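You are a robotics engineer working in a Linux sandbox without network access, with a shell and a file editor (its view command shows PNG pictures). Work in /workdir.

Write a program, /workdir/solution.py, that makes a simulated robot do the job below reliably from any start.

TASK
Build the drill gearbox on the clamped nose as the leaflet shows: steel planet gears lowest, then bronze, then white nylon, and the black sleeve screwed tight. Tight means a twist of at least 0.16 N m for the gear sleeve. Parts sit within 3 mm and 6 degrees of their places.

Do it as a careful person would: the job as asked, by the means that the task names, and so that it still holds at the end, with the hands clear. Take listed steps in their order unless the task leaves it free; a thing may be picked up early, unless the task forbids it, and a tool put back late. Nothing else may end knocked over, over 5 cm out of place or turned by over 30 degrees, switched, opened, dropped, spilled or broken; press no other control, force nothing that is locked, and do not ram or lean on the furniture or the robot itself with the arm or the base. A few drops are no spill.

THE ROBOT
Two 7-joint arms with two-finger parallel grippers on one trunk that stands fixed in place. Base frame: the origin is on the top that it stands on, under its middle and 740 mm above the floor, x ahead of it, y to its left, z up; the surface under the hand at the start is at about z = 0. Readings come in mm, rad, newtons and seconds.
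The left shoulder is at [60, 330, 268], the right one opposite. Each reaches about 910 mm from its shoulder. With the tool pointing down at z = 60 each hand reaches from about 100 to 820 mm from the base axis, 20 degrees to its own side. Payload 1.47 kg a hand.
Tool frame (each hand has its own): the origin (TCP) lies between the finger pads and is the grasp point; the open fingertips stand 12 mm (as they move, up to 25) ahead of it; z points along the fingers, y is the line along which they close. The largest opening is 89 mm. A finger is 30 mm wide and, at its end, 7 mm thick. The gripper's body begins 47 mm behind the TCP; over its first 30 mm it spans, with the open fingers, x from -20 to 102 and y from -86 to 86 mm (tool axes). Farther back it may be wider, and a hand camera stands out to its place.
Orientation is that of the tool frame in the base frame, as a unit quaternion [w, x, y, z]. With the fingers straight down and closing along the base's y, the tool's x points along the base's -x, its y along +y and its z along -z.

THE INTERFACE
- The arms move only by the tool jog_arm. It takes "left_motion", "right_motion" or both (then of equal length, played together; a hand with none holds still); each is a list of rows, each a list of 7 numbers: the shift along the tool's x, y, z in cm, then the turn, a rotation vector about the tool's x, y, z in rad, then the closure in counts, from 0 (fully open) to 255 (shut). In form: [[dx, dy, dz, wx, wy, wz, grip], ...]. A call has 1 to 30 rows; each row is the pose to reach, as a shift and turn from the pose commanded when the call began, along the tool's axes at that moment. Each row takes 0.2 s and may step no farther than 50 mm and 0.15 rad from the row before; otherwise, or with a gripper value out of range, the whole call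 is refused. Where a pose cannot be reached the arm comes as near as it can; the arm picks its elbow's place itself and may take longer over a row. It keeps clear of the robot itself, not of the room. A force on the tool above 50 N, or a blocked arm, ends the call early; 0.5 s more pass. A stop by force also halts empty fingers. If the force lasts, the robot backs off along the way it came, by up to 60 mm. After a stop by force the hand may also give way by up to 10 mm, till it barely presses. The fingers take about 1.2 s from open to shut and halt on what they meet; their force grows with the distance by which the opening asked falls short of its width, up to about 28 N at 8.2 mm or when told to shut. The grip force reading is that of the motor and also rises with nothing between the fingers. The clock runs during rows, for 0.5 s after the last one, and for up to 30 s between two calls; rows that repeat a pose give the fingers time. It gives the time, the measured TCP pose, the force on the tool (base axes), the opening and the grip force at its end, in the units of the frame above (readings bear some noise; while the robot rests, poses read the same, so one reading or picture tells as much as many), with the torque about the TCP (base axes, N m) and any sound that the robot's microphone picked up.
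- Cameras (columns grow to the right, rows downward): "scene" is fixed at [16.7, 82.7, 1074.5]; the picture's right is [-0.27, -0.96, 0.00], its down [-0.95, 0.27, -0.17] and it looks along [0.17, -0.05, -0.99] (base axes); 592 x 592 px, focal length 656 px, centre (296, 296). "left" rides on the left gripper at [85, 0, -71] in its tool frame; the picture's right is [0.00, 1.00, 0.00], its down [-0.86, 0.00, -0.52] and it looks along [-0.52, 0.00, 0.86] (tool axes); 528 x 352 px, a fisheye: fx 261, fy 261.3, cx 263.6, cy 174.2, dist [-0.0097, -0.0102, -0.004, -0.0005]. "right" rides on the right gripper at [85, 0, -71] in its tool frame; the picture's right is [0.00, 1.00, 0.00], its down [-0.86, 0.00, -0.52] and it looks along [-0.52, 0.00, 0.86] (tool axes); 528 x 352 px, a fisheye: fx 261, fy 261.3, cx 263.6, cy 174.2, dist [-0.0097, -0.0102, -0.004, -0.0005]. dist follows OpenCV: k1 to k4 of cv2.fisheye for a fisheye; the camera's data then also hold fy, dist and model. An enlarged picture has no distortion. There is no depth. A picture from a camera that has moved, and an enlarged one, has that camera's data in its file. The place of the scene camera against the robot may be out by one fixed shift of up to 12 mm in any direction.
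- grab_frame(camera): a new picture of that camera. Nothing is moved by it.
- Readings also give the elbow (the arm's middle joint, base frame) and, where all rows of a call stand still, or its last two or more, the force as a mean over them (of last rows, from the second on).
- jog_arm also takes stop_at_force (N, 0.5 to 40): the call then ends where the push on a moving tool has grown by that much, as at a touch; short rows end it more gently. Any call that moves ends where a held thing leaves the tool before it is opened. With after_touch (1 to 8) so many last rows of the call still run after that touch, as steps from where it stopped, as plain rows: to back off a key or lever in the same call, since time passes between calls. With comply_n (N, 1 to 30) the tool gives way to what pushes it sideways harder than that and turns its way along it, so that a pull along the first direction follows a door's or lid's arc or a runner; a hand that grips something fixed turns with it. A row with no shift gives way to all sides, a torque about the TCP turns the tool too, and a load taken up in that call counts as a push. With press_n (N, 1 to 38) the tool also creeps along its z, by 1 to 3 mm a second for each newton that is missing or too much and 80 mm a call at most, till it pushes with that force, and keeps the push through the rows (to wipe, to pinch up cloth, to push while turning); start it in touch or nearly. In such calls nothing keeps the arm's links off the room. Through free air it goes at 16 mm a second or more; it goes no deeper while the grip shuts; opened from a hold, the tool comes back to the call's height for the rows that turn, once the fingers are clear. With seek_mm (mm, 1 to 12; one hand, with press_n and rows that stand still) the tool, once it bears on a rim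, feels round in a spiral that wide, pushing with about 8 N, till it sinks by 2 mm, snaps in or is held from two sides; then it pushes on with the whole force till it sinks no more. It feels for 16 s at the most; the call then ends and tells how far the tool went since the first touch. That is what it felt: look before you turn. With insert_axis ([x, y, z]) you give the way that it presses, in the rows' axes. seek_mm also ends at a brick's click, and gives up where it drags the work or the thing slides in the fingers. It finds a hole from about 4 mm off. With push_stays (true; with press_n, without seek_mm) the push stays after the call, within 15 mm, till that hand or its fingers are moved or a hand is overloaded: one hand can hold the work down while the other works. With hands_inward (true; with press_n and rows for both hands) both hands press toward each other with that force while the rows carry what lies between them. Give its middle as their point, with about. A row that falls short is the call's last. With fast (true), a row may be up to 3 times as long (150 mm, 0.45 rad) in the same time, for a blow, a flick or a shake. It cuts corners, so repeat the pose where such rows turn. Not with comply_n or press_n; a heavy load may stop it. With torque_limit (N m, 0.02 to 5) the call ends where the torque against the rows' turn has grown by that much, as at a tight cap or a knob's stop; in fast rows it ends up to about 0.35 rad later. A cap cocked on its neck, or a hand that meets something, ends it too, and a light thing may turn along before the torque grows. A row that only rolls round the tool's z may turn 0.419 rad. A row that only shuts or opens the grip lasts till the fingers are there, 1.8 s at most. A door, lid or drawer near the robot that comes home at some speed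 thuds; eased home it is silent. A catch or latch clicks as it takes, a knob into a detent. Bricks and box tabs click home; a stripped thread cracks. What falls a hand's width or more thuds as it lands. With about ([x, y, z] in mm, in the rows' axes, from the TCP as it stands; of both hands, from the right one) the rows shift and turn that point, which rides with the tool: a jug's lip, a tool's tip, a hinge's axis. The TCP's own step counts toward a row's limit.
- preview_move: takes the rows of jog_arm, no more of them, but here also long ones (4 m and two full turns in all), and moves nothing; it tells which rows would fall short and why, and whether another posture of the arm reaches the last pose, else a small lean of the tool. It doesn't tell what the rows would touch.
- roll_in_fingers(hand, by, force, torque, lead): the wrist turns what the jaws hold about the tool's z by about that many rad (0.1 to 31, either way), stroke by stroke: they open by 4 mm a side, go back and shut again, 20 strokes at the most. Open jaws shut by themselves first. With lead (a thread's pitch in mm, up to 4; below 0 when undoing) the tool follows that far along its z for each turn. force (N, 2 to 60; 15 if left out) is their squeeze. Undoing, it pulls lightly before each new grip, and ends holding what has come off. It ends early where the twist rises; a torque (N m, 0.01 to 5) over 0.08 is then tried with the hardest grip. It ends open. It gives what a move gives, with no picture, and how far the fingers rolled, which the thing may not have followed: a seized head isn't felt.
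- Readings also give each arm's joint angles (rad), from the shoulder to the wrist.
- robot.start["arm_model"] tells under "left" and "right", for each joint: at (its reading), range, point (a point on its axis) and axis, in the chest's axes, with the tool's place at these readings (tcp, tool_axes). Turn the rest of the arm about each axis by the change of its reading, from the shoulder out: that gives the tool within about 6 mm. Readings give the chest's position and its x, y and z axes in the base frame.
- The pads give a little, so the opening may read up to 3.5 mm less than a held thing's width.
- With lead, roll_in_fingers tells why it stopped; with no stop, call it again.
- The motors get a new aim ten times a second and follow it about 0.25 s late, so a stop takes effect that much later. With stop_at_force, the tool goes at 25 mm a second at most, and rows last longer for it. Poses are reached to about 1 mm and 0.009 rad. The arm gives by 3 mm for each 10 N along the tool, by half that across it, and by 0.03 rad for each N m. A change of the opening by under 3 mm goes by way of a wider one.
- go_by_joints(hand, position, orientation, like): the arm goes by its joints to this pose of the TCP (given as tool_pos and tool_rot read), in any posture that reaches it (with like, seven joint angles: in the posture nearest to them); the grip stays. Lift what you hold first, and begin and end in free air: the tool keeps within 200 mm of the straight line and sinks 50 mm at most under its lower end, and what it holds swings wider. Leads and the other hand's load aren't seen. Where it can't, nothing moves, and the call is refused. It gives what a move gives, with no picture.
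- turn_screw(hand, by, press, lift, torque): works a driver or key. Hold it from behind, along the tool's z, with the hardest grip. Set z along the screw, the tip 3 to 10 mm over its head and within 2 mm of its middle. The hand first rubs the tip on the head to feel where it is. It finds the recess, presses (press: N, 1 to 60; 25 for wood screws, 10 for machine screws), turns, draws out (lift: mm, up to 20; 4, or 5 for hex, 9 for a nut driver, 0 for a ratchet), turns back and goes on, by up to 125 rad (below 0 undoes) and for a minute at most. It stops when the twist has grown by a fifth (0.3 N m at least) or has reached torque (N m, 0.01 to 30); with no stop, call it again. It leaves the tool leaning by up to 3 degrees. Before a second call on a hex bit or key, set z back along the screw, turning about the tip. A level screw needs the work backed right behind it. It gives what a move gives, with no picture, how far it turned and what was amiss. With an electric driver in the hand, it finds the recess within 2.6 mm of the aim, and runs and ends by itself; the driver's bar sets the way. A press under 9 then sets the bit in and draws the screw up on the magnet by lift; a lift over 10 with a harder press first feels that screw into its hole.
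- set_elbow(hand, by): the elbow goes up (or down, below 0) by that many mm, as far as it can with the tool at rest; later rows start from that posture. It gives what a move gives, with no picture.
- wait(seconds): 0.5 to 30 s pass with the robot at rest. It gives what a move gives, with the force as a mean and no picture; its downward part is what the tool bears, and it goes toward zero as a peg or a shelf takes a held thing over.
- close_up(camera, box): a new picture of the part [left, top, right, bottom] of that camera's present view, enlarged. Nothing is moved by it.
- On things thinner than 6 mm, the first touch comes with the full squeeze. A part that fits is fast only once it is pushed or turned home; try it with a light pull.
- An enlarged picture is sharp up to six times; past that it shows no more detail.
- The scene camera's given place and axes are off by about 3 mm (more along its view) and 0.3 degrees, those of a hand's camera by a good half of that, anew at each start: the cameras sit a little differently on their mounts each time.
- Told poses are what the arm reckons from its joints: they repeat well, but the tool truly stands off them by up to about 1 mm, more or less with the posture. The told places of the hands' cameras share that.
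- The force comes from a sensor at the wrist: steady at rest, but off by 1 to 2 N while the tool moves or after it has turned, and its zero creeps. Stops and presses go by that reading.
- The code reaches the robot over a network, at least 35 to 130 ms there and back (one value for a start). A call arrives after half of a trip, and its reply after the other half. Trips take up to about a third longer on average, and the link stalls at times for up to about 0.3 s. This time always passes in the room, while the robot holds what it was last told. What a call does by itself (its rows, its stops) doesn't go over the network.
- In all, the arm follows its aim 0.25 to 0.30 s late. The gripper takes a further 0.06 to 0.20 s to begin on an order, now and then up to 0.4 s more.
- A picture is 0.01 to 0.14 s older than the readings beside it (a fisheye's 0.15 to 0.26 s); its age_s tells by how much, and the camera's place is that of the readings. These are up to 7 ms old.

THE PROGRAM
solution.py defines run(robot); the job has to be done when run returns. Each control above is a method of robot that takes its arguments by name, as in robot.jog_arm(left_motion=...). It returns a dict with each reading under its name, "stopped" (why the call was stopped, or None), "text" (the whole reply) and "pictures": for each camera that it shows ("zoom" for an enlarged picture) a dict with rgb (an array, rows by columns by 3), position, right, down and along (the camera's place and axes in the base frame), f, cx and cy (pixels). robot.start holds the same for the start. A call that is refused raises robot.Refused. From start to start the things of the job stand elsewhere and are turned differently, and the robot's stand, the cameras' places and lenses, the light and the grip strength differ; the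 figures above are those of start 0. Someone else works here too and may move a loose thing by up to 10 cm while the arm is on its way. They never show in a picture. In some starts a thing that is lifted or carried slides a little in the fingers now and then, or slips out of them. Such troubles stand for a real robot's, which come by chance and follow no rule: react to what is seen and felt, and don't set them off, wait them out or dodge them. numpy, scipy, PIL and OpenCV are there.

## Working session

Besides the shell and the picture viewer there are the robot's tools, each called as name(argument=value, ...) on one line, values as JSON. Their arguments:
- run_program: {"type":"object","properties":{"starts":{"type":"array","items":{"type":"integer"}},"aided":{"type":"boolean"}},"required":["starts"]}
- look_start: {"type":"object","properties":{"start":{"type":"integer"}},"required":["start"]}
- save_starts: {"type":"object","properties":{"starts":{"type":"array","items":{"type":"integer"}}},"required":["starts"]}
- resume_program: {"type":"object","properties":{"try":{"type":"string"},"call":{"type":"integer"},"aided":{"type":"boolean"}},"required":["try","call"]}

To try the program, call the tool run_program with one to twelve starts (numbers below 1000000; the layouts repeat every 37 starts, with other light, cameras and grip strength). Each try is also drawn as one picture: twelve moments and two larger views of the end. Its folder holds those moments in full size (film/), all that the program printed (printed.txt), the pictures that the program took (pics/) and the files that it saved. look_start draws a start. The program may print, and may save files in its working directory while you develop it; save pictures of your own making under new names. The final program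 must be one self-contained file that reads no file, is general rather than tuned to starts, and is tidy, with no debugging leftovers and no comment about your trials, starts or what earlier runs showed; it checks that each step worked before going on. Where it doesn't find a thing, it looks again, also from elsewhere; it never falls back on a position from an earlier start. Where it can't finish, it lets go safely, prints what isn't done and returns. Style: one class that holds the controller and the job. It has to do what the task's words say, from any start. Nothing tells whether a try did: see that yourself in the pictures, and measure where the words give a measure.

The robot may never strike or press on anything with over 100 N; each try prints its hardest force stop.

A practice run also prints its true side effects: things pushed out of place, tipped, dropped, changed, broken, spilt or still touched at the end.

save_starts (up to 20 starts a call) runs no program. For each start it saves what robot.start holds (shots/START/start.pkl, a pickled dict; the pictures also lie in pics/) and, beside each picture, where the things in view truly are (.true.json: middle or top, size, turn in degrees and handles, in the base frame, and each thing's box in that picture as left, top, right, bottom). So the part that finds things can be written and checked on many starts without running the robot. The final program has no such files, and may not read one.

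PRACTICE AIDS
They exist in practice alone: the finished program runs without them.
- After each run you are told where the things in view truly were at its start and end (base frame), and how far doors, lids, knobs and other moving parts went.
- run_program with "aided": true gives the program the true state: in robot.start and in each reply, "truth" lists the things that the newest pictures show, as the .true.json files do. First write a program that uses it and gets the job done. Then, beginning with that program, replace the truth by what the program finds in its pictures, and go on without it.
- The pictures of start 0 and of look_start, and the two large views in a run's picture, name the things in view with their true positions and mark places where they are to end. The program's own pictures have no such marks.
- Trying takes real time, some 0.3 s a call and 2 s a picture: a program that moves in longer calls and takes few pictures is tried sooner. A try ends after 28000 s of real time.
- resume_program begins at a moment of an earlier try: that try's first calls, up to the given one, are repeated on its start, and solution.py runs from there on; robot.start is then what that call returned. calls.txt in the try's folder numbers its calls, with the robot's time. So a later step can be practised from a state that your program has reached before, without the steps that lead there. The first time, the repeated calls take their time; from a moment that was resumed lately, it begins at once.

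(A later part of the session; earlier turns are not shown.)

```bash
cd /workdir; ls; wc -l src/*; cat src/7_planner.py
```

```text
__pycache__
build.sh
core.py
dev
mont.py
pics
py
runs
shots
solution.py
src
start0
tools_show.py
tools_truth.py
   118 src/1_geometry.py
   179 src/2_shapes.py
   125 src/3_arm.py
   285 src/4_vision.py
    41 src/5_constants.py
   355 src/6_controller.py
   406 src/7_planner.py
   283 src/8_survey.py
   304 src/9_job.py
  2096 total
    # ------------------------------------------------------------ planning

    def placement(self, hand, shape, in_hand, targets):
        """The best way to set a part, held so, onto one of some targets; None if there is none.

        The tool's pose in it is that with the part right home; it is let go by release above that.
        A part is best laid down with its top away from the robot, to be stood up from there.
        """
        holding = inverse(in_hand)
        hinge = unit(holding[:3, 1] * [1, 1, 0])
        opened = gripper(round(shape.width + LET_GO))
        choices = []
        for target, tilt in ((target, tilt) for target in targets for tilt in target.tilts):
            tools = spin(Z, compass(24)) @ spin(hinge, tilt) @ holding
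            parts = tools[0] @ in_hand
            tools[:, :3, 3] += target.place - Z * lowest(parts, shape.skin)
            if tilt_of(tools[0]) < np.pi - MOST_LEAN:
                continue
            joints, reached = solve(self.arms[hand], tools)
            costs = 0.8 * (np.pi - tilt_of(tools[0])) + 0.3 * abs(tilt) + self.effort(hand, joints) + target.cost
            costs += 0.25 * (tools[:, :2, 0] @ unit(target.place - self.nose.pose[:3, 3] * [1, 1, 0] - Z * target.place[2])[:2] + 1) * target.on_pin
            ways = (tools @ in_hand)[:, :2, 2]
            costs += 0.6 * (length(ways) - ways[:, 0])
            choices += [(costs[k], tools[k], joints[k], target) for k in np.flatnonzero(reached)]
        best = None
        for cost, tool, joints, target in sorted(choices, key=lambda choice: choice[0]):
            if best and cost >= best.cost:
                break
            releases = np.array(target.releases, float)
            raised = frame(np.outer(releases, Z)) @ tool
            gaps = np.minimum(self.clearance(hand, raised, opened.skin, target.skip), lowest(raised, opened.corners))
            totals = cost + target.haste * (releases - releases[0]) + 0.15 * np.maximum(2.5 - gaps, 0) + 100 * (gaps < 0.6)
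            k = totals.argmin()
            above = frame(np.outer([0.5, 1], Z) * target.hover) @ tool
            if (totals[k] < (best.cost if best else 100) and self.clearance(hand, above, opened.coarse).min() > 2
                    and solve(self.arms[hand], above, joints)[1].all() and self.arm_room(hand, joints[None])[0] > 0):
                best = SimpleNamespace(cost=totals[k], tool=tool, release=releases[k], target=target)
        return best

    def plan(self, thing, targets):
        """The best grasp of a thing with which it can be set onto one of the targets, or None.

        Either face of a gear on its edge may become its top.
        """
        poses, grasps = [thing.pose], []
        if looks(thing.shape, thing.pose)[0] is GEAR_ON_EDGE:
            poses.append(upended(thing.shape, thing.pose))
        for thing.pose in poses:
            grasps.append(self.best_grasp(thing, targets))
        which = np.argmin([grasp.cost if grasp else np.inf for grasp in grasps])
        thing.pose = poses[which]
        return grasps[which]

    def best_grasp(self, thing, targets):
        """The grasp of a thing that costs least together with setting it onto one of the targets, or None."""
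        shape, axis = thing.shape, thing.pose[:3, 2]
        level = unit(np.cross(Z, axis) if abs(axis[2]) < 0.997 else np.cross(axis, X))
        base = thing.pose.copy()
        base[:3, :2] = np.column_stack([np.cross(level, axis), level])
        lean, side = (grid.ravel() for grid in np.meshgrid(wrap(compass(24)), [0, -6, 6, -8.5, 8.5, -11.5, 11.5]))
        if lies_flat(thing):
            lean, side = np.outer([0.3, 13], [-1, 1])
        pad = np.outer(side, X) + Z * (fingertip(shape.width) - shape.bite)
        holds = frame(Z * shape.hold) @ spin(Y, lean) @ spin(X, np.pi) @ frame(-pad)
        tools = (base @ spin(Z, compass(24))[:, None] @ holds).reshape(-1, 4, 4)
        hold = np.arange(len(tools)) % len(holds)
        closed = gripper(round(shape.width))
        slant, skew, floor = np.pi - tilt_of(tools), np.abs(tools[:, 2, 1]), lowest(tools, closed.corners)
        costs = 0.6 * slant + 2 * skew + (0.004 * side ** 2 / shape.width * 14)[hold] + 0.15 * np.maximum(2.5 - floor, 0)
        order = np.flatnonzero((slant < MOST_LEAN) & (skew < 0.55) & (floor > 0.9))
        placements, choices = {}, []
        for hand in HANDS if len(order) else ():
            joints, reached = solve(self.arms[hand], tools[order])
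            totals = costs[order] + self.effort(hand, joints) + 0.8 * np.maximum(np.abs(lean[hold[order]]) - max(targets[0].tilts), 0)
            choices += [(totals[k], hand, order[k], joints[k]) for k in np.flatnonzero(reached)]
        best = None
        for bound, hand, k, joints in sorted(choices, key=lambda choice: choice[0]):
            if best and bound >= best.cost - 0.25:
                break
            key = hand, hold[k]
            if placements.get(key, True) is None or any(self.tried(thing, tools[k], hand)):
                continue
            grasp = self.try_grasp(hand, thing, tools[k], joints, shape.width)
            if grasp is None:
                continue
            if key not in placements:
                placements[key] = self.placement(hand, shape, inverse(holds[hold[k]]), targets)
            if placements[key]:
                grasp.cost += costs[k] + self.effort(hand, joints[None])[0] + placements[key].cost
                best = grasp if best is None or grasp.cost < best.cost else best
        return best

    def best_nip(self, thing):
        """The best grasp of a gear's top, or that of a thing on its side, with the very tips of the fingers, from which
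        the hand can start for the open; or None. The tips lean, with their lower corners as low as they can be.
        A gear on its edge is taken by its faces."""
        shape, axis = thing.shape, thing.pose[:3, 2]
        middle = apply(thing.pose, shape.middle if thing.kind == "gear" else Z * shape.hold)
        width, top, headings, rises = shape.width, 9, compass(48), 0
        if thing.kind != "gear":
            top, headings = middle[2] + 0.42 * width, np.arctan2(axis[1], axis[0]) + compass(2)
            rises = np.arange(0, top, 1.5)
        elif looks(shape, thing.pose)[0] is GEAR_ON_EDGE:
            width, top, headings = 9, 13, np.arctan2(-axis[0], axis[1]) + compass(2)
        grids = np.meshgrid(headings, np.arange(-0.6, 0.61, 0.02), np.arange(-12, 12.1, 1), rises)
        heading, lean, side, rise = (grid.ravel() for grid in grids)
        level = rise + 15 * np.abs(np.sin(lean)) - side * np.sin(lean)
        places = middle * [1, 1, 0] + np.outer(level, Z)
        tools = frame(places) @ spin(Z, heading) @ spin(Y, lean) @ spin(X, np.pi) @ frame(-np.outer(side, X) - Z * fingertip(width))
        costs = np.maximum(level + 5 - top, 0) + 0.3 * np.maximum(np.abs(side) - 8, 0) + np.abs(lean) + 0.05 * rise
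        ranked = np.flatnonzero(top - level > 2.2)
        ranked = ranked[costs[ranked].argsort()]
        corners, choices = gripper(round(width + 5)).corners, []
        starts = frame(on_circle(0.5 * width, compass(24)))
        start = starts[self.clearance(None, starts @ thing.pose, shape.skin, [thing]).argmax()]
        for hand in HANDS:
            for order in np.array_split(ranked, 20):
                for points in (corners[corners[:, 2] > 20], corners[::4], corners):
                    order = order[self.clearance(hand, tools[order], points, [thing]) > 0.8]
                order = order[self.clearance(hand, start @ tools[order], corners, [thing]) > 0.8][:300]
                joints, reached = solve(self.arms[hand], tools[order])
                reached &= solve(self.arms[hand], start @ tools[order], joints)[1]
                totals = costs[order] + self.effort(hand, joints)
                choices += [(totals[k], hand, order[k], joints[k]) for k in np.flatnonzero(reached)]
                if sum(choice[1] == hand for choice in choices) > 200:
                    break
        best = None
        for bound, hand, k, joints in sorted(choices, key=lambda choice: choice[0]):
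            if best and bound >= best.cost - 0.5:
                break
            grasp = not any(self.tried(thing, tools[k], hand)) and self.try_grasp(hand, thing, tools[k], joints, width)
            if grasp:
                grasp.cost += bound
                best = grasp if best is None or grasp.cost < best.cost else best
        return best

    def tried(self, thing, tool, hand):
        """For each grasp of a thing that failed: whether this one is much the same."""
        return [hand == used and length(turn_of(inverse(failed) @ tool)) < 0.2 for used, failed in thing.failures]

    def try_grasp(self, hand, thing, tool, joints, width):
        """A grasp of some width at this tool pose with the best opening and its cost, or None if something is in the way."""
        shape = thing.shape
        if self.clearance(hand, tool, gripper(round(width + 5)).coarse, [thing])[0] < 0.8:
            return None
        back = 30 + fingertip(width) - apply(inverse(tool) @ thing.pose, shape.skin)[:, 2].min()
        way = tool @ frame(np.outer([0, 0.15, 0.3, 0.5, 0.75, 1], -Z * back))
        closed = gripper(round(width))
        squeezed = self.clearance(hand, tool, closed.skin, [thing])[0]
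        carried = apply(inverse(tool) @ thing.pose, shape.skin)
        best = None
        for gap, cost in ((4.5, 0), (2.5, 0.35)):
            opened = gripper(round(width + 2 * gap))
            room = min(self.clearance(hand, way[:2], opened.skin, [thing]).min(), squeezed + 1.5,
                       self.clearance(hand, way[2:], opened.coarse, [thing]).min())
            cost += 0.12 * max(6 - room, 0) + 0.4 * max(2 - room, 0)
            if room > 0.8 and (best is None or cost < best.cost):
                best = SimpleNamespace(cost=cost, hand=hand, tool=tool, standoff=way[-1], width=width, opening=width + 2 * gap)
        if best is None or distance(gripper(round(best.opening)), np.eye(4), carried).min() < 0.5:
            return None
        lifted = frame(Z * LIFT) @ way[:4]
        eye = apply(way[-1], CAMERA[:3, 3])
        unseen = np.any([hidden(*other, apply(thing.pose, shape.skin[::5]), eye, 0) for other in self.blockers(tool[:3, 3], [thing])] or [[0]], 0)
        best.cost += 2 * max(unseen.mean() - 0.25, 0)
        leans = min(self.clearance(None, tool, carried, [thing])[0], 0)
        fits = (self.clearance(None, lifted, carried, [thing]).min() > leans - 1 and unseen.mean() < 0.7
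                and self.clearance(hand, lifted, closed.coarse, [thing]).min() > 0.5
                and solve(self.arms[hand], way[-1], joints)[1][0] and self.arm_room(hand, joints[None])[0] > 0)
        return best if fits else None

    # ------------------------------------------------------------ picking

    def holds(self, hand, shape):
        return -4 < self.opening(hand) - shape.width < 2.5

    def refit(self, hand, thing, reach):
        """Looks closely at a loose thing and corrects its pose. Tells whether it is there."""
        shape = thing.shape
        middle = apply(thing.pose, shape.middle)
        view = self.picture(hand, middle, shape.size + reach)
        blockers = self.blockers(middle, [thing])
        pose, support = locate(view, shape, [thing.pose], spread(reach, 1), [4, 4, 3, 0.08, 0.08, 0.3], blockers)
        rested = self.rest(view, shape, pose)
        level = abs(pose[2, 2]) > 0.998
        flat = spin(X, np.pi * (pose[2, 2] < 0))
        rested = moved(rested, [0, 0, 0], leaning(pose, flat) * level, apply(rested, shape.middle))
        doubt = [4, 4, 0.1, 0.004, 0.004, 0.3] if level else [4, 4, 0.4, 0.05, 0.05, 0.3]
        rested, borne = refine([view], looks(shape, pose)[0], rested, doubt, (0.8, 0.5, 0.3), blockers)
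        if apply(pose - rested, shape.middle)[2] < 3 or borne > support - 0.1:
            pose, support = rested, borne
        LOG('refit', thing.kind, P6(thing.pose), '->', P6(pose), '%.2f' % support)
        if support < SEEN:
            return False
        thing.pose = pose
        if thing.kind in END_MARKS:
            as_is, other = (refine([view], END_MARKS[thing.kind], way, [0.2] * 3 + [0.003] * 3, (0.5, 0.3), blockers)[1]
                            for way in (pose, upended(shape, pose)))
            LOG('marks %.2f %.2f' % (as_is, other))
            thing.pose = upended(shape, pose) if other > as_is + 0.25 else pose
        if thing.kind == "gear":
            self.note_shade(view, thing, pose)
        return True

    def inspect(self, grasp, thing):
        """Corrects the poses of a thing and of the loose ones that a grasp comes near. Tells whether it is there."""
        if not self.refit(grasp.hand, thing, 9):
            return False
        fingers = apply(grasp.tool, gripper(round(grasp.opening)).coarse)
        for other in self.loose():
            if other is not thing and distance(other.shape, other.pose, fingers).min() < 5:
                self.refit(grasp.hand, other, 4)
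        return True

    def look_ahead(self, grasp, thing):
        """Looks round a thing from above all parts, since things may have been moved. Tells whether any was."""
        hand = gripper(round(grasp.opening))
        rise = frame(np.outer(np.linspace(0, max(self.floor + 3 - lowest(grasp.standoff, hand.corners), 0), 5), Z)) @ grasp.standoff
        free = np.cumprod(self.clearance(grasp.hand, rise[1:], hand.coarse) > 6).sum()
        self.travel(grasp.hand, rise[free], grasp.opening)
        before = list(self.things)
        view = self.picture(grasp.hand, apply(thing.pose, thing.shape.middle), 100)
        self.strike_off([view])
        self.recognise([view], COUNTS, 0.8)
        return [*map(id, before)] != [*map(id, self.things)]

    def approach(self, thing, plan):
        """Takes a hand to a thing and looks at it. Returns the grasp that a plan then gives, or None."""
        grasp = plan(thing)
        for visit in range(5):
            if grasp is None:
                return None
            looked = None
            try:
                if visit or not self.look_ahead(grasp, thing):
                    self.travel(grasp.hand, grasp.standoff, grasp.opening)
                    looked = grasp
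            except Setback:
                thing.failures.append((grasp.hand, grasp.tool))
                raise
            if not among(thing, self.things) or looked and not self.inspect(looked, thing):
                self.forget(thing)
                raise Setback(f"the {thing.kind} isn't where it was")
            grasp = plan(thing)
            if grasp and looked and grasp.hand == looked.hand and (visit > 2 or alike(looked.standoff, grasp.standoff, 25, 0.3)):
                return grasp
        raise Setback(f"the {thing.kind} looks different each time")

    def descend(self, grasp, dip):
        """Takes the open fingers to a grasp, and by dip beyond it unless they touch down. Tells whether they got there."""
        hand = grasp.hand
        self.order[hand] = closure(grasp.opening)
        if not alike(self.tool(hand), grasp.standoff, 6, 0.06):
            self.go(hand, grasp.standoff)
        self.move(hand, grasp.tool @ frame(-Z * (length((grasp.standoff - grasp.tool)[:3, 3]) - 24)), rest=1)
        self.move(hand, grasp.tool @ frame(Z * dip), step=5, rest=1, stop_at_force=6)
        return apply(inverse(grasp.tool), self.tool(hand)[:3, 3])[2] > -1.5

    def pick(self, thing, grasp):
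        """Grips a thing and lifts it clear."""
        hand, shape = grasp.hand, thing.shape
        flat = lies_flat(thing)
        reached = self.descend(grasp, shape.dip + 3 * flat)
        if reached and flat:
            self.move(hand, moved(self.commanded[hand], -8 * Z), step=4, rest=1)
        if reached:
            self.grip(hand, shape.width - 5 if flat else -1)
        if not (reached and self.holds(hand, shape)):
            thing.failures.append((hand, grasp.tool))
            self.grip(hand, grasp.opening)
            self.move(hand, grasp.standoff)
            raise Setback(f"the fingers didn't close on the {thing.kind}")
        thing.in_hand = inverse(self.tool(hand)) @ thing.pose
        thing.in_hand[1, 3] -= apply(thing.in_hand, Z * shape.hold)[1]
        self.forget(thing)
        self.load[hand] = thing
        start = self.commanded[hand] if flat else self.tool(hand)
        lifted, away = moved(start, Z * (LIFT + 8 * flat)), moved(grasp.standoff, Z * LIFT)
        self.follow(hand, between(start, lifted, 3 if flat else 6) + [lifted] * flat + between(lifted, away, 15))
        self.check_load(hand)

    def forget(self, thing):
        self.traces += [thing.pose[:3, 3]] * among(thing, self.things)
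        self.things = [other for other in self.things if other is not thing]

    def check_load(self, hand):
        if not self.holds(hand, self.load[hand].shape):
            raise Setback(f"the {self.load[hand].kind} slipped out")

    def measure_load(self, hand, view):
        """Corrects where the held thing sits in the fingers from a view. Returns by how far it was out."""
        thing = self.load[hand]
        shape, axes = thing.shape, view.tool[:3, :3]
        expected = view.tool @ thing.in_hand
        pivot = apply(expected, Z * shape.hold)
        near = spread(3, 0.6, axes[:, 0], axes[:, 1])
        pose, support = locate(view, shape, [expected], near, [2, 2, 0.3, 0.03, 0.06, 0.3], basis=axes)
        if support < 0.65:
            wide = np.array([across * axes[:, 1] + down * axes[:, 2] for across in (-1, 0, 1) for down in np.arange(-14, 14.1, 0.7)])
            guesses = [moved(expected, [0, 0, 0], axes[:, 1] * swing, pivot) for swing in (0, -0.1, 0.1, -0.2, 0.2, -0.35, 0.35, -0.5, 0.5)]
            slid, better = locate(view, shape, guesses, wide, [3, 1, 5, 0.05, 0.3, 0.3], basis=axes)
            if better > support:
                pose, support = slid, better
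        if support < SEEN:
            raise Setback(f"the {thing.kind} can't be made out in the fingers")
        thing.in_hand = inverse(view.tool) @ pose
        LOG('held', thing.kind, P6(thing.in_hand), '%.2f' % support)
        return pose

    # ------------------------------------------------------------ setting down

    def aim(self, hand, target):
        """Measures the held part and its seat in one picture. Returns the tool's pose with the part home."""
        thing = self.load[hand]
        shape = thing.shape
        view = self.picture_of(hand, np.vstack([apply(self.tool(hand) @ thing.in_hand, shape.skin), target.landmarks]))
        held = self.measure_load(hand, view)
        self.sight(view, target.base, [(shape, held)])
        return moved(view.tool, apply(target.base.pose, target.local) - held[:3, 3], leaning(held, frame()), held[:3, 3])

    def sight(self, view, base, blockers):
        """Corrects the pose of a seated part from a view. Tells whether it was made out."""
        gears = [thing for thing in self.things if thing.base is base and thing.kind == "gear"]
        shape, guesses = base.shape, [base.pose]
        if shape.folds == 3:
            top = plate_top(shape)
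            pins = [PINS[length(apply(base.pose, PINS + Z * top) - gear.pose[:3, 3]).argmin()] for gear in gears]
            shape = make_shape([*shape.solids, *(tube(7.5, top, top + 9, hole=2.7, at=pin, edges="T") for pin in pins)])
            guesses = base.pose @ spin(Z, np.arange(-0.3, 0.31, 0.03))
        blockers = blockers + self.blockers(base.pose[:3, 3], [base, self.clamp, *gears])
        pose, support = locate(view, shape, guesses, spread(3, 0.6), [1.5, 1.5, 0.1, 0.003, 0.003, 0.3], blockers)
        LOG('sight', base.kind, P6(pose), '%.2f' % support)
        if support > SEEN:
            pose = moved(pose, Z * (base.pose - pose)[2, 3], leaning(pose, frame()))
            self.carry_along(base, pose if base.shape.folds == 3 else frame(pose[:3, 3]))
        return support > SEEN

    def carry_along(self, base, pose):
        """Takes a seated part to a new pose, and the gears on its pins with it."""
        for thing in self.things:
            if thing.base is base and thing.kind == "gear":
                thing.pose = pose @ inverse(base.pose) @ thing.pose
        base.pose = pose

    def insert(self, hand, targets):
        """Takes the held part to a seat and into it. Returns that target, also if the part slips out right over it."""
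        thing = self.load[hand]
        way = self.placement(hand, thing.shape, thing.in_hand, targets)
        if way is None:
            raise Setback(f"the {thing.kind} can't be seated as it is held")
        try:
            self.travel(hand, moved(way.tool, Z * way.target.hover))
            self.lower(hand, way)
        except Setback:
            if self.holds(hand, thing.shape) or length((self.tool(hand) - way.tool)[:2, 3]) > 15:
                raise
        return way.target

    def lower(self, hand, way):
        """Lowers the held part onto its seat till it is in far enough."""
        thing, target = self.load[hand], way.target
        shape = thing.shape
        for across, along in MISSES:
            self.check_load(hand)
            home = self.aim(hand, target)
            home = moved(home, across * home[:3, 1] + along * unit(np.cross(home[:3, 1], Z)))
            poised = moved(home, Z * (shape.entry + shape.dip + 2.5))
            self.move(hand, poised, step=10, rest=1)
            self.move(hand, moved(home, Z * way.release), step=1.5 if shape.entry < 12 else 3, rest=1, stop_at_force=12)
            self.check_load(hand)
            height = (self.tool(hand) - home)[2, 3]
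            LOG('insert', thing.kind, 'release', way.release, 'height %.2f' % height, P6(thing.in_hand))
            if height < max(shape.enough, way.release + 1):
                if thing.kind == "washer":
                    self.hold_at(hand, moved(home, Z * (height + 0.3)))
                return
            self.move(hand, moved(home, Z * target.hover), step=10, rest=3)
        raise Setback(f"the {thing.kind} doesn't go in")

    def let_go(self, hand):
        """Opens the fingers, at first so little that they guide the thing as it settles, and takes them up and away."""
        thing, self.load[hand] = self.load[hand], None
        thing.pose = self.tool(hand) @ thing.in_hand
        self.things.append(thing)
        for slack in (1.8, LET_GO):
            self.grip(hand, thing.shape.width + slack)
        self.move(hand, moved(self.tool(hand), Z * (25 + apply(thing.pose, thing.shape.skin)[:, 2].max()
                                                    - apply(thing.pose, Z * thing.shape.hold)[2])), step=12, rest=3)
        return thing

    def seats(self, kind, base):
        """The free seats for a kind of part on a seated one."""
        shape = SHAPES[kind]
        places = [Z * SEAT_LEVELS[kind]]
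        if kind == "gear":
            top = plate_top(base.shape)
            taken = [thing.pose[:3, 3] for thing in self.things if thing.base is base]
            places = [pin + Z * top for pin in PINS if all(length(apply(base.pose, pin + Z * top) - at) > 10 for at in taken)]
        elif kind == "carrier":
            places = [Z * plate_top(base.shape)]
        rim = apply(base.pose, base.shape.skin[base.shape.skin[:, 2] > base.shape.skin[:, 2].max() - 13])
        lowest_release = {"gear": 2.5, "carrier": 1, "spindle": 2, "washer": 2, "sleeve": 2}.get(kind, -2)
        skip = [thing for thing in self.things if thing.kind == {"sleeve": "motor", "washer": "ring"}.get(kind)]
        return [make_target(apply(base.pose, place), base=base, local=place, skip=skip, on_pin=kind == "gear", landmarks=rim,
                            releases=np.linspace(lowest_release, max(shape.enough - 0.5, lowest_release), 8),
                            hover=shape.entry + HOVER[kind], haste=0.5 / shape.enough) for place in places]
```

```bash
cd /workdir; cat src/9_job.py; cat dev/z4.py; cat dev/kin.py
```

```text
    # ------------------------------------------------------------ moving things out of the way

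    def freedom(self, skip):
        """For each cell of the bench: how much room a hand has there, but for some things."""
        taken = ~self.mat
        for level in (5, 30):
            taken |= self.room(BENCH + Z * level, skip, "left") < 1
        free = np.minimum(ndimage.distance_transform_edt(~taken) * CELL, 100)
        return free - np.maximum(np.abs(BENCH[..., 1] - np.mean(self.sides)) + 150 - np.ptp(self.sides) / 2, 0)

    def spots(self, thing, tilts):
        """For each arm, the freest place on the mat to set a thing down, at one of some tilts."""
        free = self.freedom([thing])
        free -= 0.05 * length(BENCH - self.nose.pose[:3, 3]) + np.maximum(60 - length(BENCH - thing.pose[:3, 3]), 0)
        targets = []
        for foot in self.feet:
            merit = free - 0.3 * np.maximum(np.abs(length(BENCH - foot[:3, 3]) - 330) - 70, 0)
            targets.append(make_target(BENCH.reshape(-1, 3)[merit.argmax()], tilts=sorted({*tilts, *np.negative(tilts)}),
                                       cost=(100 - merit.max()) / 100, skip=[thing]))
        return targets

    def put_down(self, hand, targets):
        """Sets the held thing down on the mat. Where it is left to tip over, it has to be found again."""
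        thing = self.load[hand]
        way = self.placement(hand, thing.shape, thing.in_hand, targets)
        if way is None:
            raise Setback(f"there is no place to set the {thing.kind} down")
        self.travel(hand, moved(way.tool, Z * way.target.hover))
        self.check_load(hand)
        self.move(hand, moved(way.tool, Z * (way.release or -2)), step=3, rest=1, stop_at_force=4)
        self.let_go(hand)
        thing.failures, thing.moves = [], thing.moves + 1
        if min(abs(tilt_of(thing.pose) - tilt_of(poses[0])) for poses in resting(thing.kind)) > 0.15:
            self.forget(thing)

    def set_aside(self, thing):
        """Moves a thing to a free place, nearer to upright if that can be done. Tells whether it could be gripped."""
        lying = [(tilt,) for tilt, _ in RESTS.get(thing.kind, []) if tilt_of(thing.pose) > 2 > tilt > 1][:1]
        for tilts in (TIPS_UPRIGHT.get(thing.kind, (0,)), *lying, (tilt_of(thing.pose),)):
            targets = self.spots(thing, tilts)
            grasp = self.approach(thing, partial(self.plan, targets=targets))
            if grasp:
                self.pick(thing, grasp)
                self.put_down(grasp.hand, targets)
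                return True
        return False

    def best_drag(self, hand, thing):
        """The straight shift of a hand that takes the thing in its fingers most into the open.
        All but gears just lie between the fingers, and are rolled by them."""
        ways = on_circle(1, compass(36))
        ways = ways[(np.abs(ways @ self.tool(hand)[:3, 1]) > 0.9) | (thing.kind == "gear")]
        shifts = ways[:, None] * np.arange(0, 73, 4)[:, None]
        tools, places = frame(shifts.reshape(-1, 3)) @ self.tool(hand), apply(thing.pose, thing.shape.middle) + shifts
        gaps = self.clearance(hand, tools, gripper(round(self.opening(hand))).skin, [thing])
        carried = self.clearance(None, frame(shifts.reshape(-1, 3)) @ thing.pose, thing.shape.skin, [thing]) - 1
        gaps = np.stack([gaps, carried]).reshape(2, *shifts.shape[:2])
        clear = (gaps > np.minimum(gaps[..., :1] + 0.1 * length(shifts), 2) - 0.3).all(0)
        clear &= solve(self.arms[hand], tools)[1].reshape(clear.shape)
        free = ndimage.map_coordinates(self.freedom([thing]), np.moveaxis((places - BENCH[0, 0])[..., :2] / CELL, -1, 0), order=1)
        merit = np.where(np.cumprod(clear, 1), np.minimum(free, 85) - 0.1 * length(shifts), -99)
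        return shifts.reshape(-1, 3)[merit.argmax()]

    def draw_out(self, thing):
        """Nips a gear, or a thing on its side, that can't be gripped and draws it over the mat into the open.
        The squeeze is light, or it would pop out. Tells whether that was tried."""
        drawable = (thing.kind == "gear" or abs(thing.pose[2, 2]) < 0.4) and lowest(thing.pose, thing.shape.skin) < 4
        grasp = drawable and self.approach(thing, self.best_nip)
        if not grasp:
            return False
        hand, shift = grasp.hand, 0 * Z
        if self.descend(grasp, 2 * (thing.kind == "gear")):
            self.grip(hand, grasp.width - 2)
            start = self.tool(hand)
            self.move(hand, moved(self.commanded[hand], self.best_drag(hand, thing) + 0.7 * Z), step=6, stop_at_force=8)
            shift = (self.tool(hand) - start)[:3, 3] * [1, 1, 0]
            self.grip(hand, grasp.opening)
        self.move(hand, moved(grasp.standoff, shift), step=12, rest=3)
        before, thing.pose = thing.pose, moved(thing.pose, shift)
        if not self.refit(hand, thing, 9):
            thing.pose = before
        drawn = length((thing.pose - before)[:3, 3]) > 4
        thing.failures = [] if drawn else [*thing.failures, (hand, grasp.tool)]
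        return True

    def shift_block(self, thing):
        """Draws the wooden block a little away from a thing that it hems in, by its tall post; twice at the most."""
        block, middle = self.block, apply(thing.pose, thing.shape.middle)
        shift = max(on_circle(14, compass(24)), key=lambda shift: distance(block.shape, block.pose, middle - shift))
        room = self.room(apply(block.pose, block.shape.skin) + shift, [block, *self.loose()]).min()
        if block.moves > 1 or room < 3 or not 5 < distance(block.shape, block.pose, middle) < 45:
            return
        tools = frame(apply(block.pose, POST + Z * (46 + fingertip(26)))) @ spin(Z, compass(24)) @ spin(X, np.pi)
        choices = []
        for hand in HANDS:
            joints, reached = solve(self.arms[hand], tools)
            gaps = np.min([self.clearance(hand, frame(way) @ tools, gripper(40).coarse) for way in (0 * Z, shift, Z * 40)], 0)
            choices += [(self.effort(hand, joints)[k] - gaps[k] / 10, hand, k) for k in np.flatnonzero(reached & (gaps > 2))]
        if not choices:
            return
        _, hand, k = min(choices)
        grasp = SimpleNamespace(hand=hand, tool=tools[k], standoff=moved(tools[k], Z * 40), opening=40)
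        self.travel(hand, grasp.standoff, grasp.opening)
        if self.descend(grasp, 0):
            self.grip(hand, -1)
            self.move(hand, moved(self.commanded[hand], shift), step=4, stop_at_force=12)
            shift = (self.tool(hand) - grasp.tool)[:3, 3] * [1, 1, 0]
            self.grip(hand, grasp.opening)
            for other in self.loose():
                other.pose = moved(other.pose, shift * (distance(block.shape, block.pose, apply(other.pose, other.shape.skin)).min() < 2))
            block.pose, block.moves = moved(block.pose, shift), block.moves + 1
        self.move(hand, moved(self.tool(hand), Z * 40))

    def make_way(self, thing):
        """Moves a thing that can't be gripped for its seat, or else the nearest loose thing that can be moved.
        Where none can, the block is shifted, they are all made out anew and the arms are parked otherwise."""
        points = apply(thing.pose, thing.shape.skin)
        gaps = [(distance(other.shape, other.pose, points).min(), other) for other in self.loose()
                if other is not thing and other.kind != "washer"]
        near = [other for gap, other in sorted(gaps, key=lambda pair: pair[0] - pair[1].shape.size) if gap < 60]
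        if not (self.set_aside(thing) or self.draw_out(thing) or any(self.set_aside(other) for other in near)):
            if not thing.failures:
                self.shift_block(thing)
                self.bearing += 2.4
                view = self.look(apply(thing.pose, thing.shape.middle), 100, 260, 0.45, bearing=self.bearing)
                if view:
                    for other in [thing, *near]:
                        self.forget(other)
                    self.examine([view])
                self.park_anew(self.swings[1:] + self.swings[:1])
                raise Setback(f"the {thing.kind} can't be reached")
            thing.failures = []

    # ------------------------------------------------------------ the job

    def seat_of(self, thing, target):
        """The pose in which a part comes to rest in a seat."""
        return frame(apply(target.base.pose, target.local) + Z * THREAD * (thing.kind == "sleeve"))

    def settle(self, thing, seats, play):
        """Notes a part as seated if it lies in one of some seats, but for some play; the washer has more of it.
        Tells whether it does."""
        leeway = 1.25 if thing.kind == "washer" else 1
        for target in seats:
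            seat, pose = self.seat_of(thing, target), thing.pose
            if length(apply(pose - seat, thing.shape.middle)) < play * leeway and tilt_of(pose) < 0.07 * leeway:
                thing.pose, thing.base = moved(pose, Z * (seat - pose)[2, 3], leaning(pose, frame())), target.base
        return thing.base is not None

    def seated(self, hand, thing, target):
        """Looks whether a part that was let go sits in its seat, if need be also from another side."""
        seat = self.seat_of(thing, target)
        points = np.vstack([apply(seat, thing.shape.skin), target.landmarks])
        middle = (points.min(0) + points.max(0)) / 2
        radius = length(points - middle).max() + 4
        seen = self.find_at_seat(self.picture(hand, middle, radius), thing, target)
        if thing.base is None:
            self.bearing += 2.4
            view = self.look(middle, radius, 190, 0.45, bearing=self.bearing)
            seen = self.find_at_seat(view, thing, target) if view else seen
        if not seen:
            self.forget(thing)
        return thing.base is not None

    def find_at_seat(self, view, thing, target):
        """Notes where a view shows a part, in its seat or above it. Tells whether it is made out."""
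        shape, seat = WASHER_HOLE if thing.kind == "washer" else thing.shape, self.seat_of(thing, target)
        blockers = self.blockers(seat[:3, 3], [thing, self.clamp])
        sway = 0.003 if thing.kind == "washer" else 0.02
        pose, support = locate(view, shape, [seat], spread(4, 0.7), [3, 3, 0.1, sway, sway, 0.3], blockers)
        if thing.kind == "gear":
            thing.pose, thing.base = seat, target.base
            self.sight(view, target.base, [])
        LOG('VERIFY', thing.kind, P6(pose), 'seat', P6(self.seat_of(thing, target)), 'off %.2f' % length(apply(pose - self.seat_of(thing, target), shape.middle)), '%.2f' % support)
        thing.pose, thing.base = pose, None
        if support > SEEN and self.settle(thing, [target], 1.5):
            return True
        higher = frame(np.outer(np.arange(0, shape.entry + 6, 2), Z)) @ seat
        pose, _ = best_match(view, looks(shape, seat)[1], higher, spread(3, 1), 0.7, [*blockers, (view.hand, view.tool)])
        thing.pose, support = locate(view, shape, [pose], spread(12, 1), [3, 3, 3, 7 * sway, 7 * sway, 0.3], blockers)
        middle = apply(thing.pose, shape.middle)
        thing.pose = moved(thing.pose, along_rays(view, middle, max(middle[2], apply(seat, shape.middle)[2])) - middle)
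        LOG('NOT SEATED?', P6(thing.pose), '%.2f' % support)
        if support > SEEN:
            self.settle(thing, [target], 2)
        return support > SEEN

    def base_for(self, kind):
        """The seated part that the next one goes onto."""
        stack = [self.nose, *(thing for thing in self.things if thing.base is not None)]
        under = {"gear": ("spindle", "carrier"), "carrier": ("spindle", "carrier"), "washer": ("ring",), "motor": ("ring",)}
        return [thing for thing in stack if thing.kind in under.get(kind, ("nose",))][-1]

    def fit(self, kind, metal):
        """One try at seating a part. Tells whether it sits."""
        self.search(kind)
        seats = self.seats(kind, self.base_for(kind))
        things = sorted(self.loose(kind, metal), key=lambda thing: tilt_of(thing.pose).round(1) + len(thing.failures) - thing.pose[2, 3] / 10)
        if not things:
            raise Setback(f"no {kind} is to be found")
        for thing in things:
            grasp = self.approach(thing, partial(self.plan, targets=seats))
            if not among(thing, self.loose(kind, metal)):
                return False
            if self.settle(thing, seats, 2):
                return True
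            if grasp:
                self.pick(thing, grasp)
                target = self.insert(grasp.hand, seats)
                self.let_go(grasp.hand)
                return self.seated(grasp.hand, thing, target)
        self.make_way(things[0])
        return False

    def recover(self):
        """Frees the hands after a setback: what is still held goes down on the mat, what fell has to be found."""
        for hand, thing in self.load.items():
            if thing and self.holds(hand, thing.shape):
                self.put_down(hand, self.spots(thing, (0, tilt_of(thing.pose))))
            elif thing:
                self.load[hand] = None
                self.traces.append((self.traces[-1] + self.tool(hand)[:3, 3]) / 2)
                self.traces.append(self.tool(hand)[:3, 3])

    def persist(self, action, *arguments):
        """Repeats an action till it tells that it is done, or the tries or the time for it run out."""
        deadline = self.readings["clock"] + PATIENCE
        for _ in range(TRIES):
            if self.readings["clock"] > deadline:
                break
            try:
                self.recover()
                if action(*arguments):
                    return
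            except TROUBLES as setback:
                print(f"Trying again: {setback}.")
                LOG('SETBACK', setback, '' if type(setback) is Setback else __import__('traceback').format_exc())
        raise Setback("too many tries failed")

    def tighten(self):
        """One try at screwing the sleeve down. Tells whether it is tight."""
        sleeve, motor = (next(thing for thing in self.things if thing.kind == kind) for kind in ("sleeve", "motor"))
        shape = sleeve.shape
        home = moved(sleeve.pose, Z * (self.seats("sleeve", self.nose)[0].place - sleeve.pose[:3, 3])[2])
        level = max(sleeve.pose[2, 3] - 7, home[2, 3] - 5) + shape.solids[1].top + fingertip(shape.width)
        tools = frame([*sleeve.pose[:2, 3], level]) @ spin(Z, compass(24)) @ spin(X, np.pi)
        choices = []
        for hand in HANDS:
            joints, reached = solve(self.arms[hand], tools)
            costs = self.effort(hand, joints) + np.abs(joints[:, 6] + 0.8) + np.abs(joints[:, 3] - 2.2)
            choices += [(costs[k], hand, k) for k in np.flatnonzero(reached)]
        _, hand, k = min(choices)
        self.travel(hand, moved(tools[k], Z * 30), shape.width + 10)
        view = self.picture(hand, apply(sleeve.pose, shape.middle), shape.size + 6)
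        pose, support = locate(view, shape, [sleeve.pose], spread(3, 0.7), [2, 2, 0.1, 0.01, 0.01, 0.3], [(motor.shape, motor.pose)])
        goal = moved(tools[k], (pose - sleeve.pose)[:3, 3] * [1, 1, 0] * (support > SEEN))
        if self.move(hand, goal, step=5, stop_at_force=8):
            self.move(hand, moved(goal, Z * 30))
            raise Setback("the fingers don't pass over the sleeve")
        tight = False
        for _ in range(2):
            if not tight:
                text = self.call("roll_in_fingers", hand=hand, by=24, force=15, torque=TIGHT, lead=1.5)["text"]
                LOG(text.split("chest axes")[1].split("\n")[1:])
                tight = "rose to the torque" in text
        self.start_anew(hand)
        self.grip(hand, shape.width + 14)
        self.move(hand, moved(self.tool(hand), Z * 45), step=15, rest=3)
        view = self.picture(hand, apply(sleeve.pose, shape.middle), shape.size + 6)
        pose, support = locate(view, shape, [home], spread(3, 0.7), [0.3, 0.3, 4, 0.01, 0.01, 0.3], [(motor.shape, motor.pose)])
        LOG('TIGHT', tight, P6(pose), '%.2f' % support)
        sleeve.pose = moved(home, Z * np.clip((pose - home)[2, 3] - 1.5, 0, THREAD) * (support > SEEN))
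        return tight and (sleeve.pose - home)[2, 3] < 2.2

    def withdraw(self, hand):
        """Parks a hand. What it still holds is first lowered till it rests, and let go."""
        if self.load[hand]:
            self.move(hand, moved(self.tool(hand), -Z * self.tool(hand)[2, 3]), step=4, stop_at_force=4)
            self.let_go(hand)
        self.park(hand)

    def build(self):
        """Does the job, or as much of it as can be done, and leaves the hands empty and clear."""
        try:
            self.persist(self.survey)
            while self.steps:
                self.persist(self.fit, *self.steps[0])
                self.steps.pop(0)
                if self.swings != SWINGS:
                    self.park_anew(SWINGS)
            self.persist(self.tighten)
            print("The gearbox is built and its sleeve is tight.")
        except TROUBLES as setback:
            left = [" ".join(filter(None, step[::-1])) for step in self.steps] + ["tightening the sleeve"]
            print(f"Not done ({setback}): {', '.join(left)}.")
        for action in (self.recover, *(partial(self.withdraw, hand) for hand in HANDS)):
            try:
                action()
            except TROUBLES as setback:
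                print(f"The hands aren't clear: {setback}.")


def run(robot):
    GearboxBuilder(robot).build()
from kin import *
b=blind('070_start113','s14')
m=b.loose('motor')[0]; axis=m.pose[:3,2]; middle=apply(m.pose,Z*50); print(middle)
for head in np.arctan2(axis[1], axis[0]) + compass(2):
  for lean in (-.8,-.6,-.45,-.3,0,.3,.45,.6,.8):
    side=12*np.sign(lean); level=29.5+15*abs(np.sin(lean))-side*np.sin(lean)
    T=frame(middle*[1,1,0]+Z*level)@spin(Z,head)@spin(Y,lean)@spin(X,np.pi)@frame(-side*X-Z*fingertip(38))
    for hand in HANDS:
        o=[]
        for sh in (0,-19):
            T2=frame(X*sh)@T; pts=apply(T2,gripper(43).corners); g=b.room(pts,[m],hand); q,ok=solve(b.arms[hand],T2)
            o.append('%5.1f %s %d %s %.0f'%(g.min(),pts[g.argmin()].round(),ok[0],q[0,[0,1,3,4,5,6]].round(2),b.arm_room(hand,q)[0]))
        print(hand[0],'%.1f %5.2f'%(head,lean),*o)
"""offline kinematic robot: follows commands exactly, no pictures"""
from off import *
class Kin(GearboxBuilder):
    rows=0
    def setpose(self,hand,T):
        q=solve(self.arms[hand],T)[0][0]; x,y,z,w=Rotation.from_matrix(T[:3,:3]).as_quat()
        self.readings={**self.readings,hand+'_tool_pos':T[:3,3]+self.offset[hand],hand+'_tool_rot':[w,x,y,z],hand+'_joint angles':q}
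        self.commanded[hand]=T
    def setw(self,hand):
        w=np.interp(self.order[hand],[0,50,100,150,200,230,255],[88.8,72.2,54,36.6,18.9,8.1,-.8])
        if self.order[hand]==255: w=self.wanted
        self.readings={**self.readings,hand+'_gripper_width':w}
    def follow(self,hand,poses,rest=0,**g):
        poses=list(poses); prev=self.commanded[hand]
        for p in poses:
            d=inverse(prev)@p; assert length(d[:3,3])<50 and length(turn_of(d))<.15,('step',length(d[:3,3]),length(turn_of(d))); prev=p
        self.rows+=len(poses)+rest; self.setpose(hand,poses[-1]); self.setw(hand)
    def grip(self,hand,width): self.order[hand]=closure(width); self.setw(hand)
    def pick(self,thing,grasp): self.wanted=thing.shape.width; super().pick(thing,grasp)
    def picture(self,hand,point,radius): return None
def fromdump(run,name):
    i=int(run.split('start')[1]); b=Kin(SimpleNamespace(start=pickle.load(open(f'/workdir/shots/{i%37}/start.pkl','rb'))))
    d=pickle.load(open(f'/workdir/runs/{run}/{name}.pkl','rb')); r=d.pop('readings',None); b.__dict__.update(d); b.floor=ABOVE_PARTS
    b.block=[t for t in b.things if t.kind=='block'][0]
    for t in b.things+[t for t in b.load.values() if t]: t.shape=SHAPES[t.kind]
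    for h in HANDS: b.setpose(h,b.commanded[h]); b.order[h]=0; b.setw(h); b.parked[h]=limbs(b.arms[h],solve(b.arms[h],parking(b.arms[h],.95))[0])[0]
    return b
class Blind(Kin):
    def jam_on(self,*a): return None
    def raise_elbow(self,h): pass
    def refit(self,*a): return True
    def look_ahead(self,*a): return False
    def aim(self,hand,target):
        held=self.tool(hand)@self.load[hand].in_hand
        return moved(self.tool(hand), apply(target.base.pose, target.local) - held[:3, 3], leaning(held, frame()), held[:3, 3])
    def seated(self,hand,thing,target): return self.settle(thing,[target],50)
    def search(self,kind): pass
    def follow(self,hand,poses,rest=0,**g):
        self.track_=getattr(self,'track_',[])+[(hand,p) for p in poses]; return super().follow(hand,poses,rest,**g)
def blind(run,name):
    b=fromdump(run,name); b.__class__=Blind; return b
```

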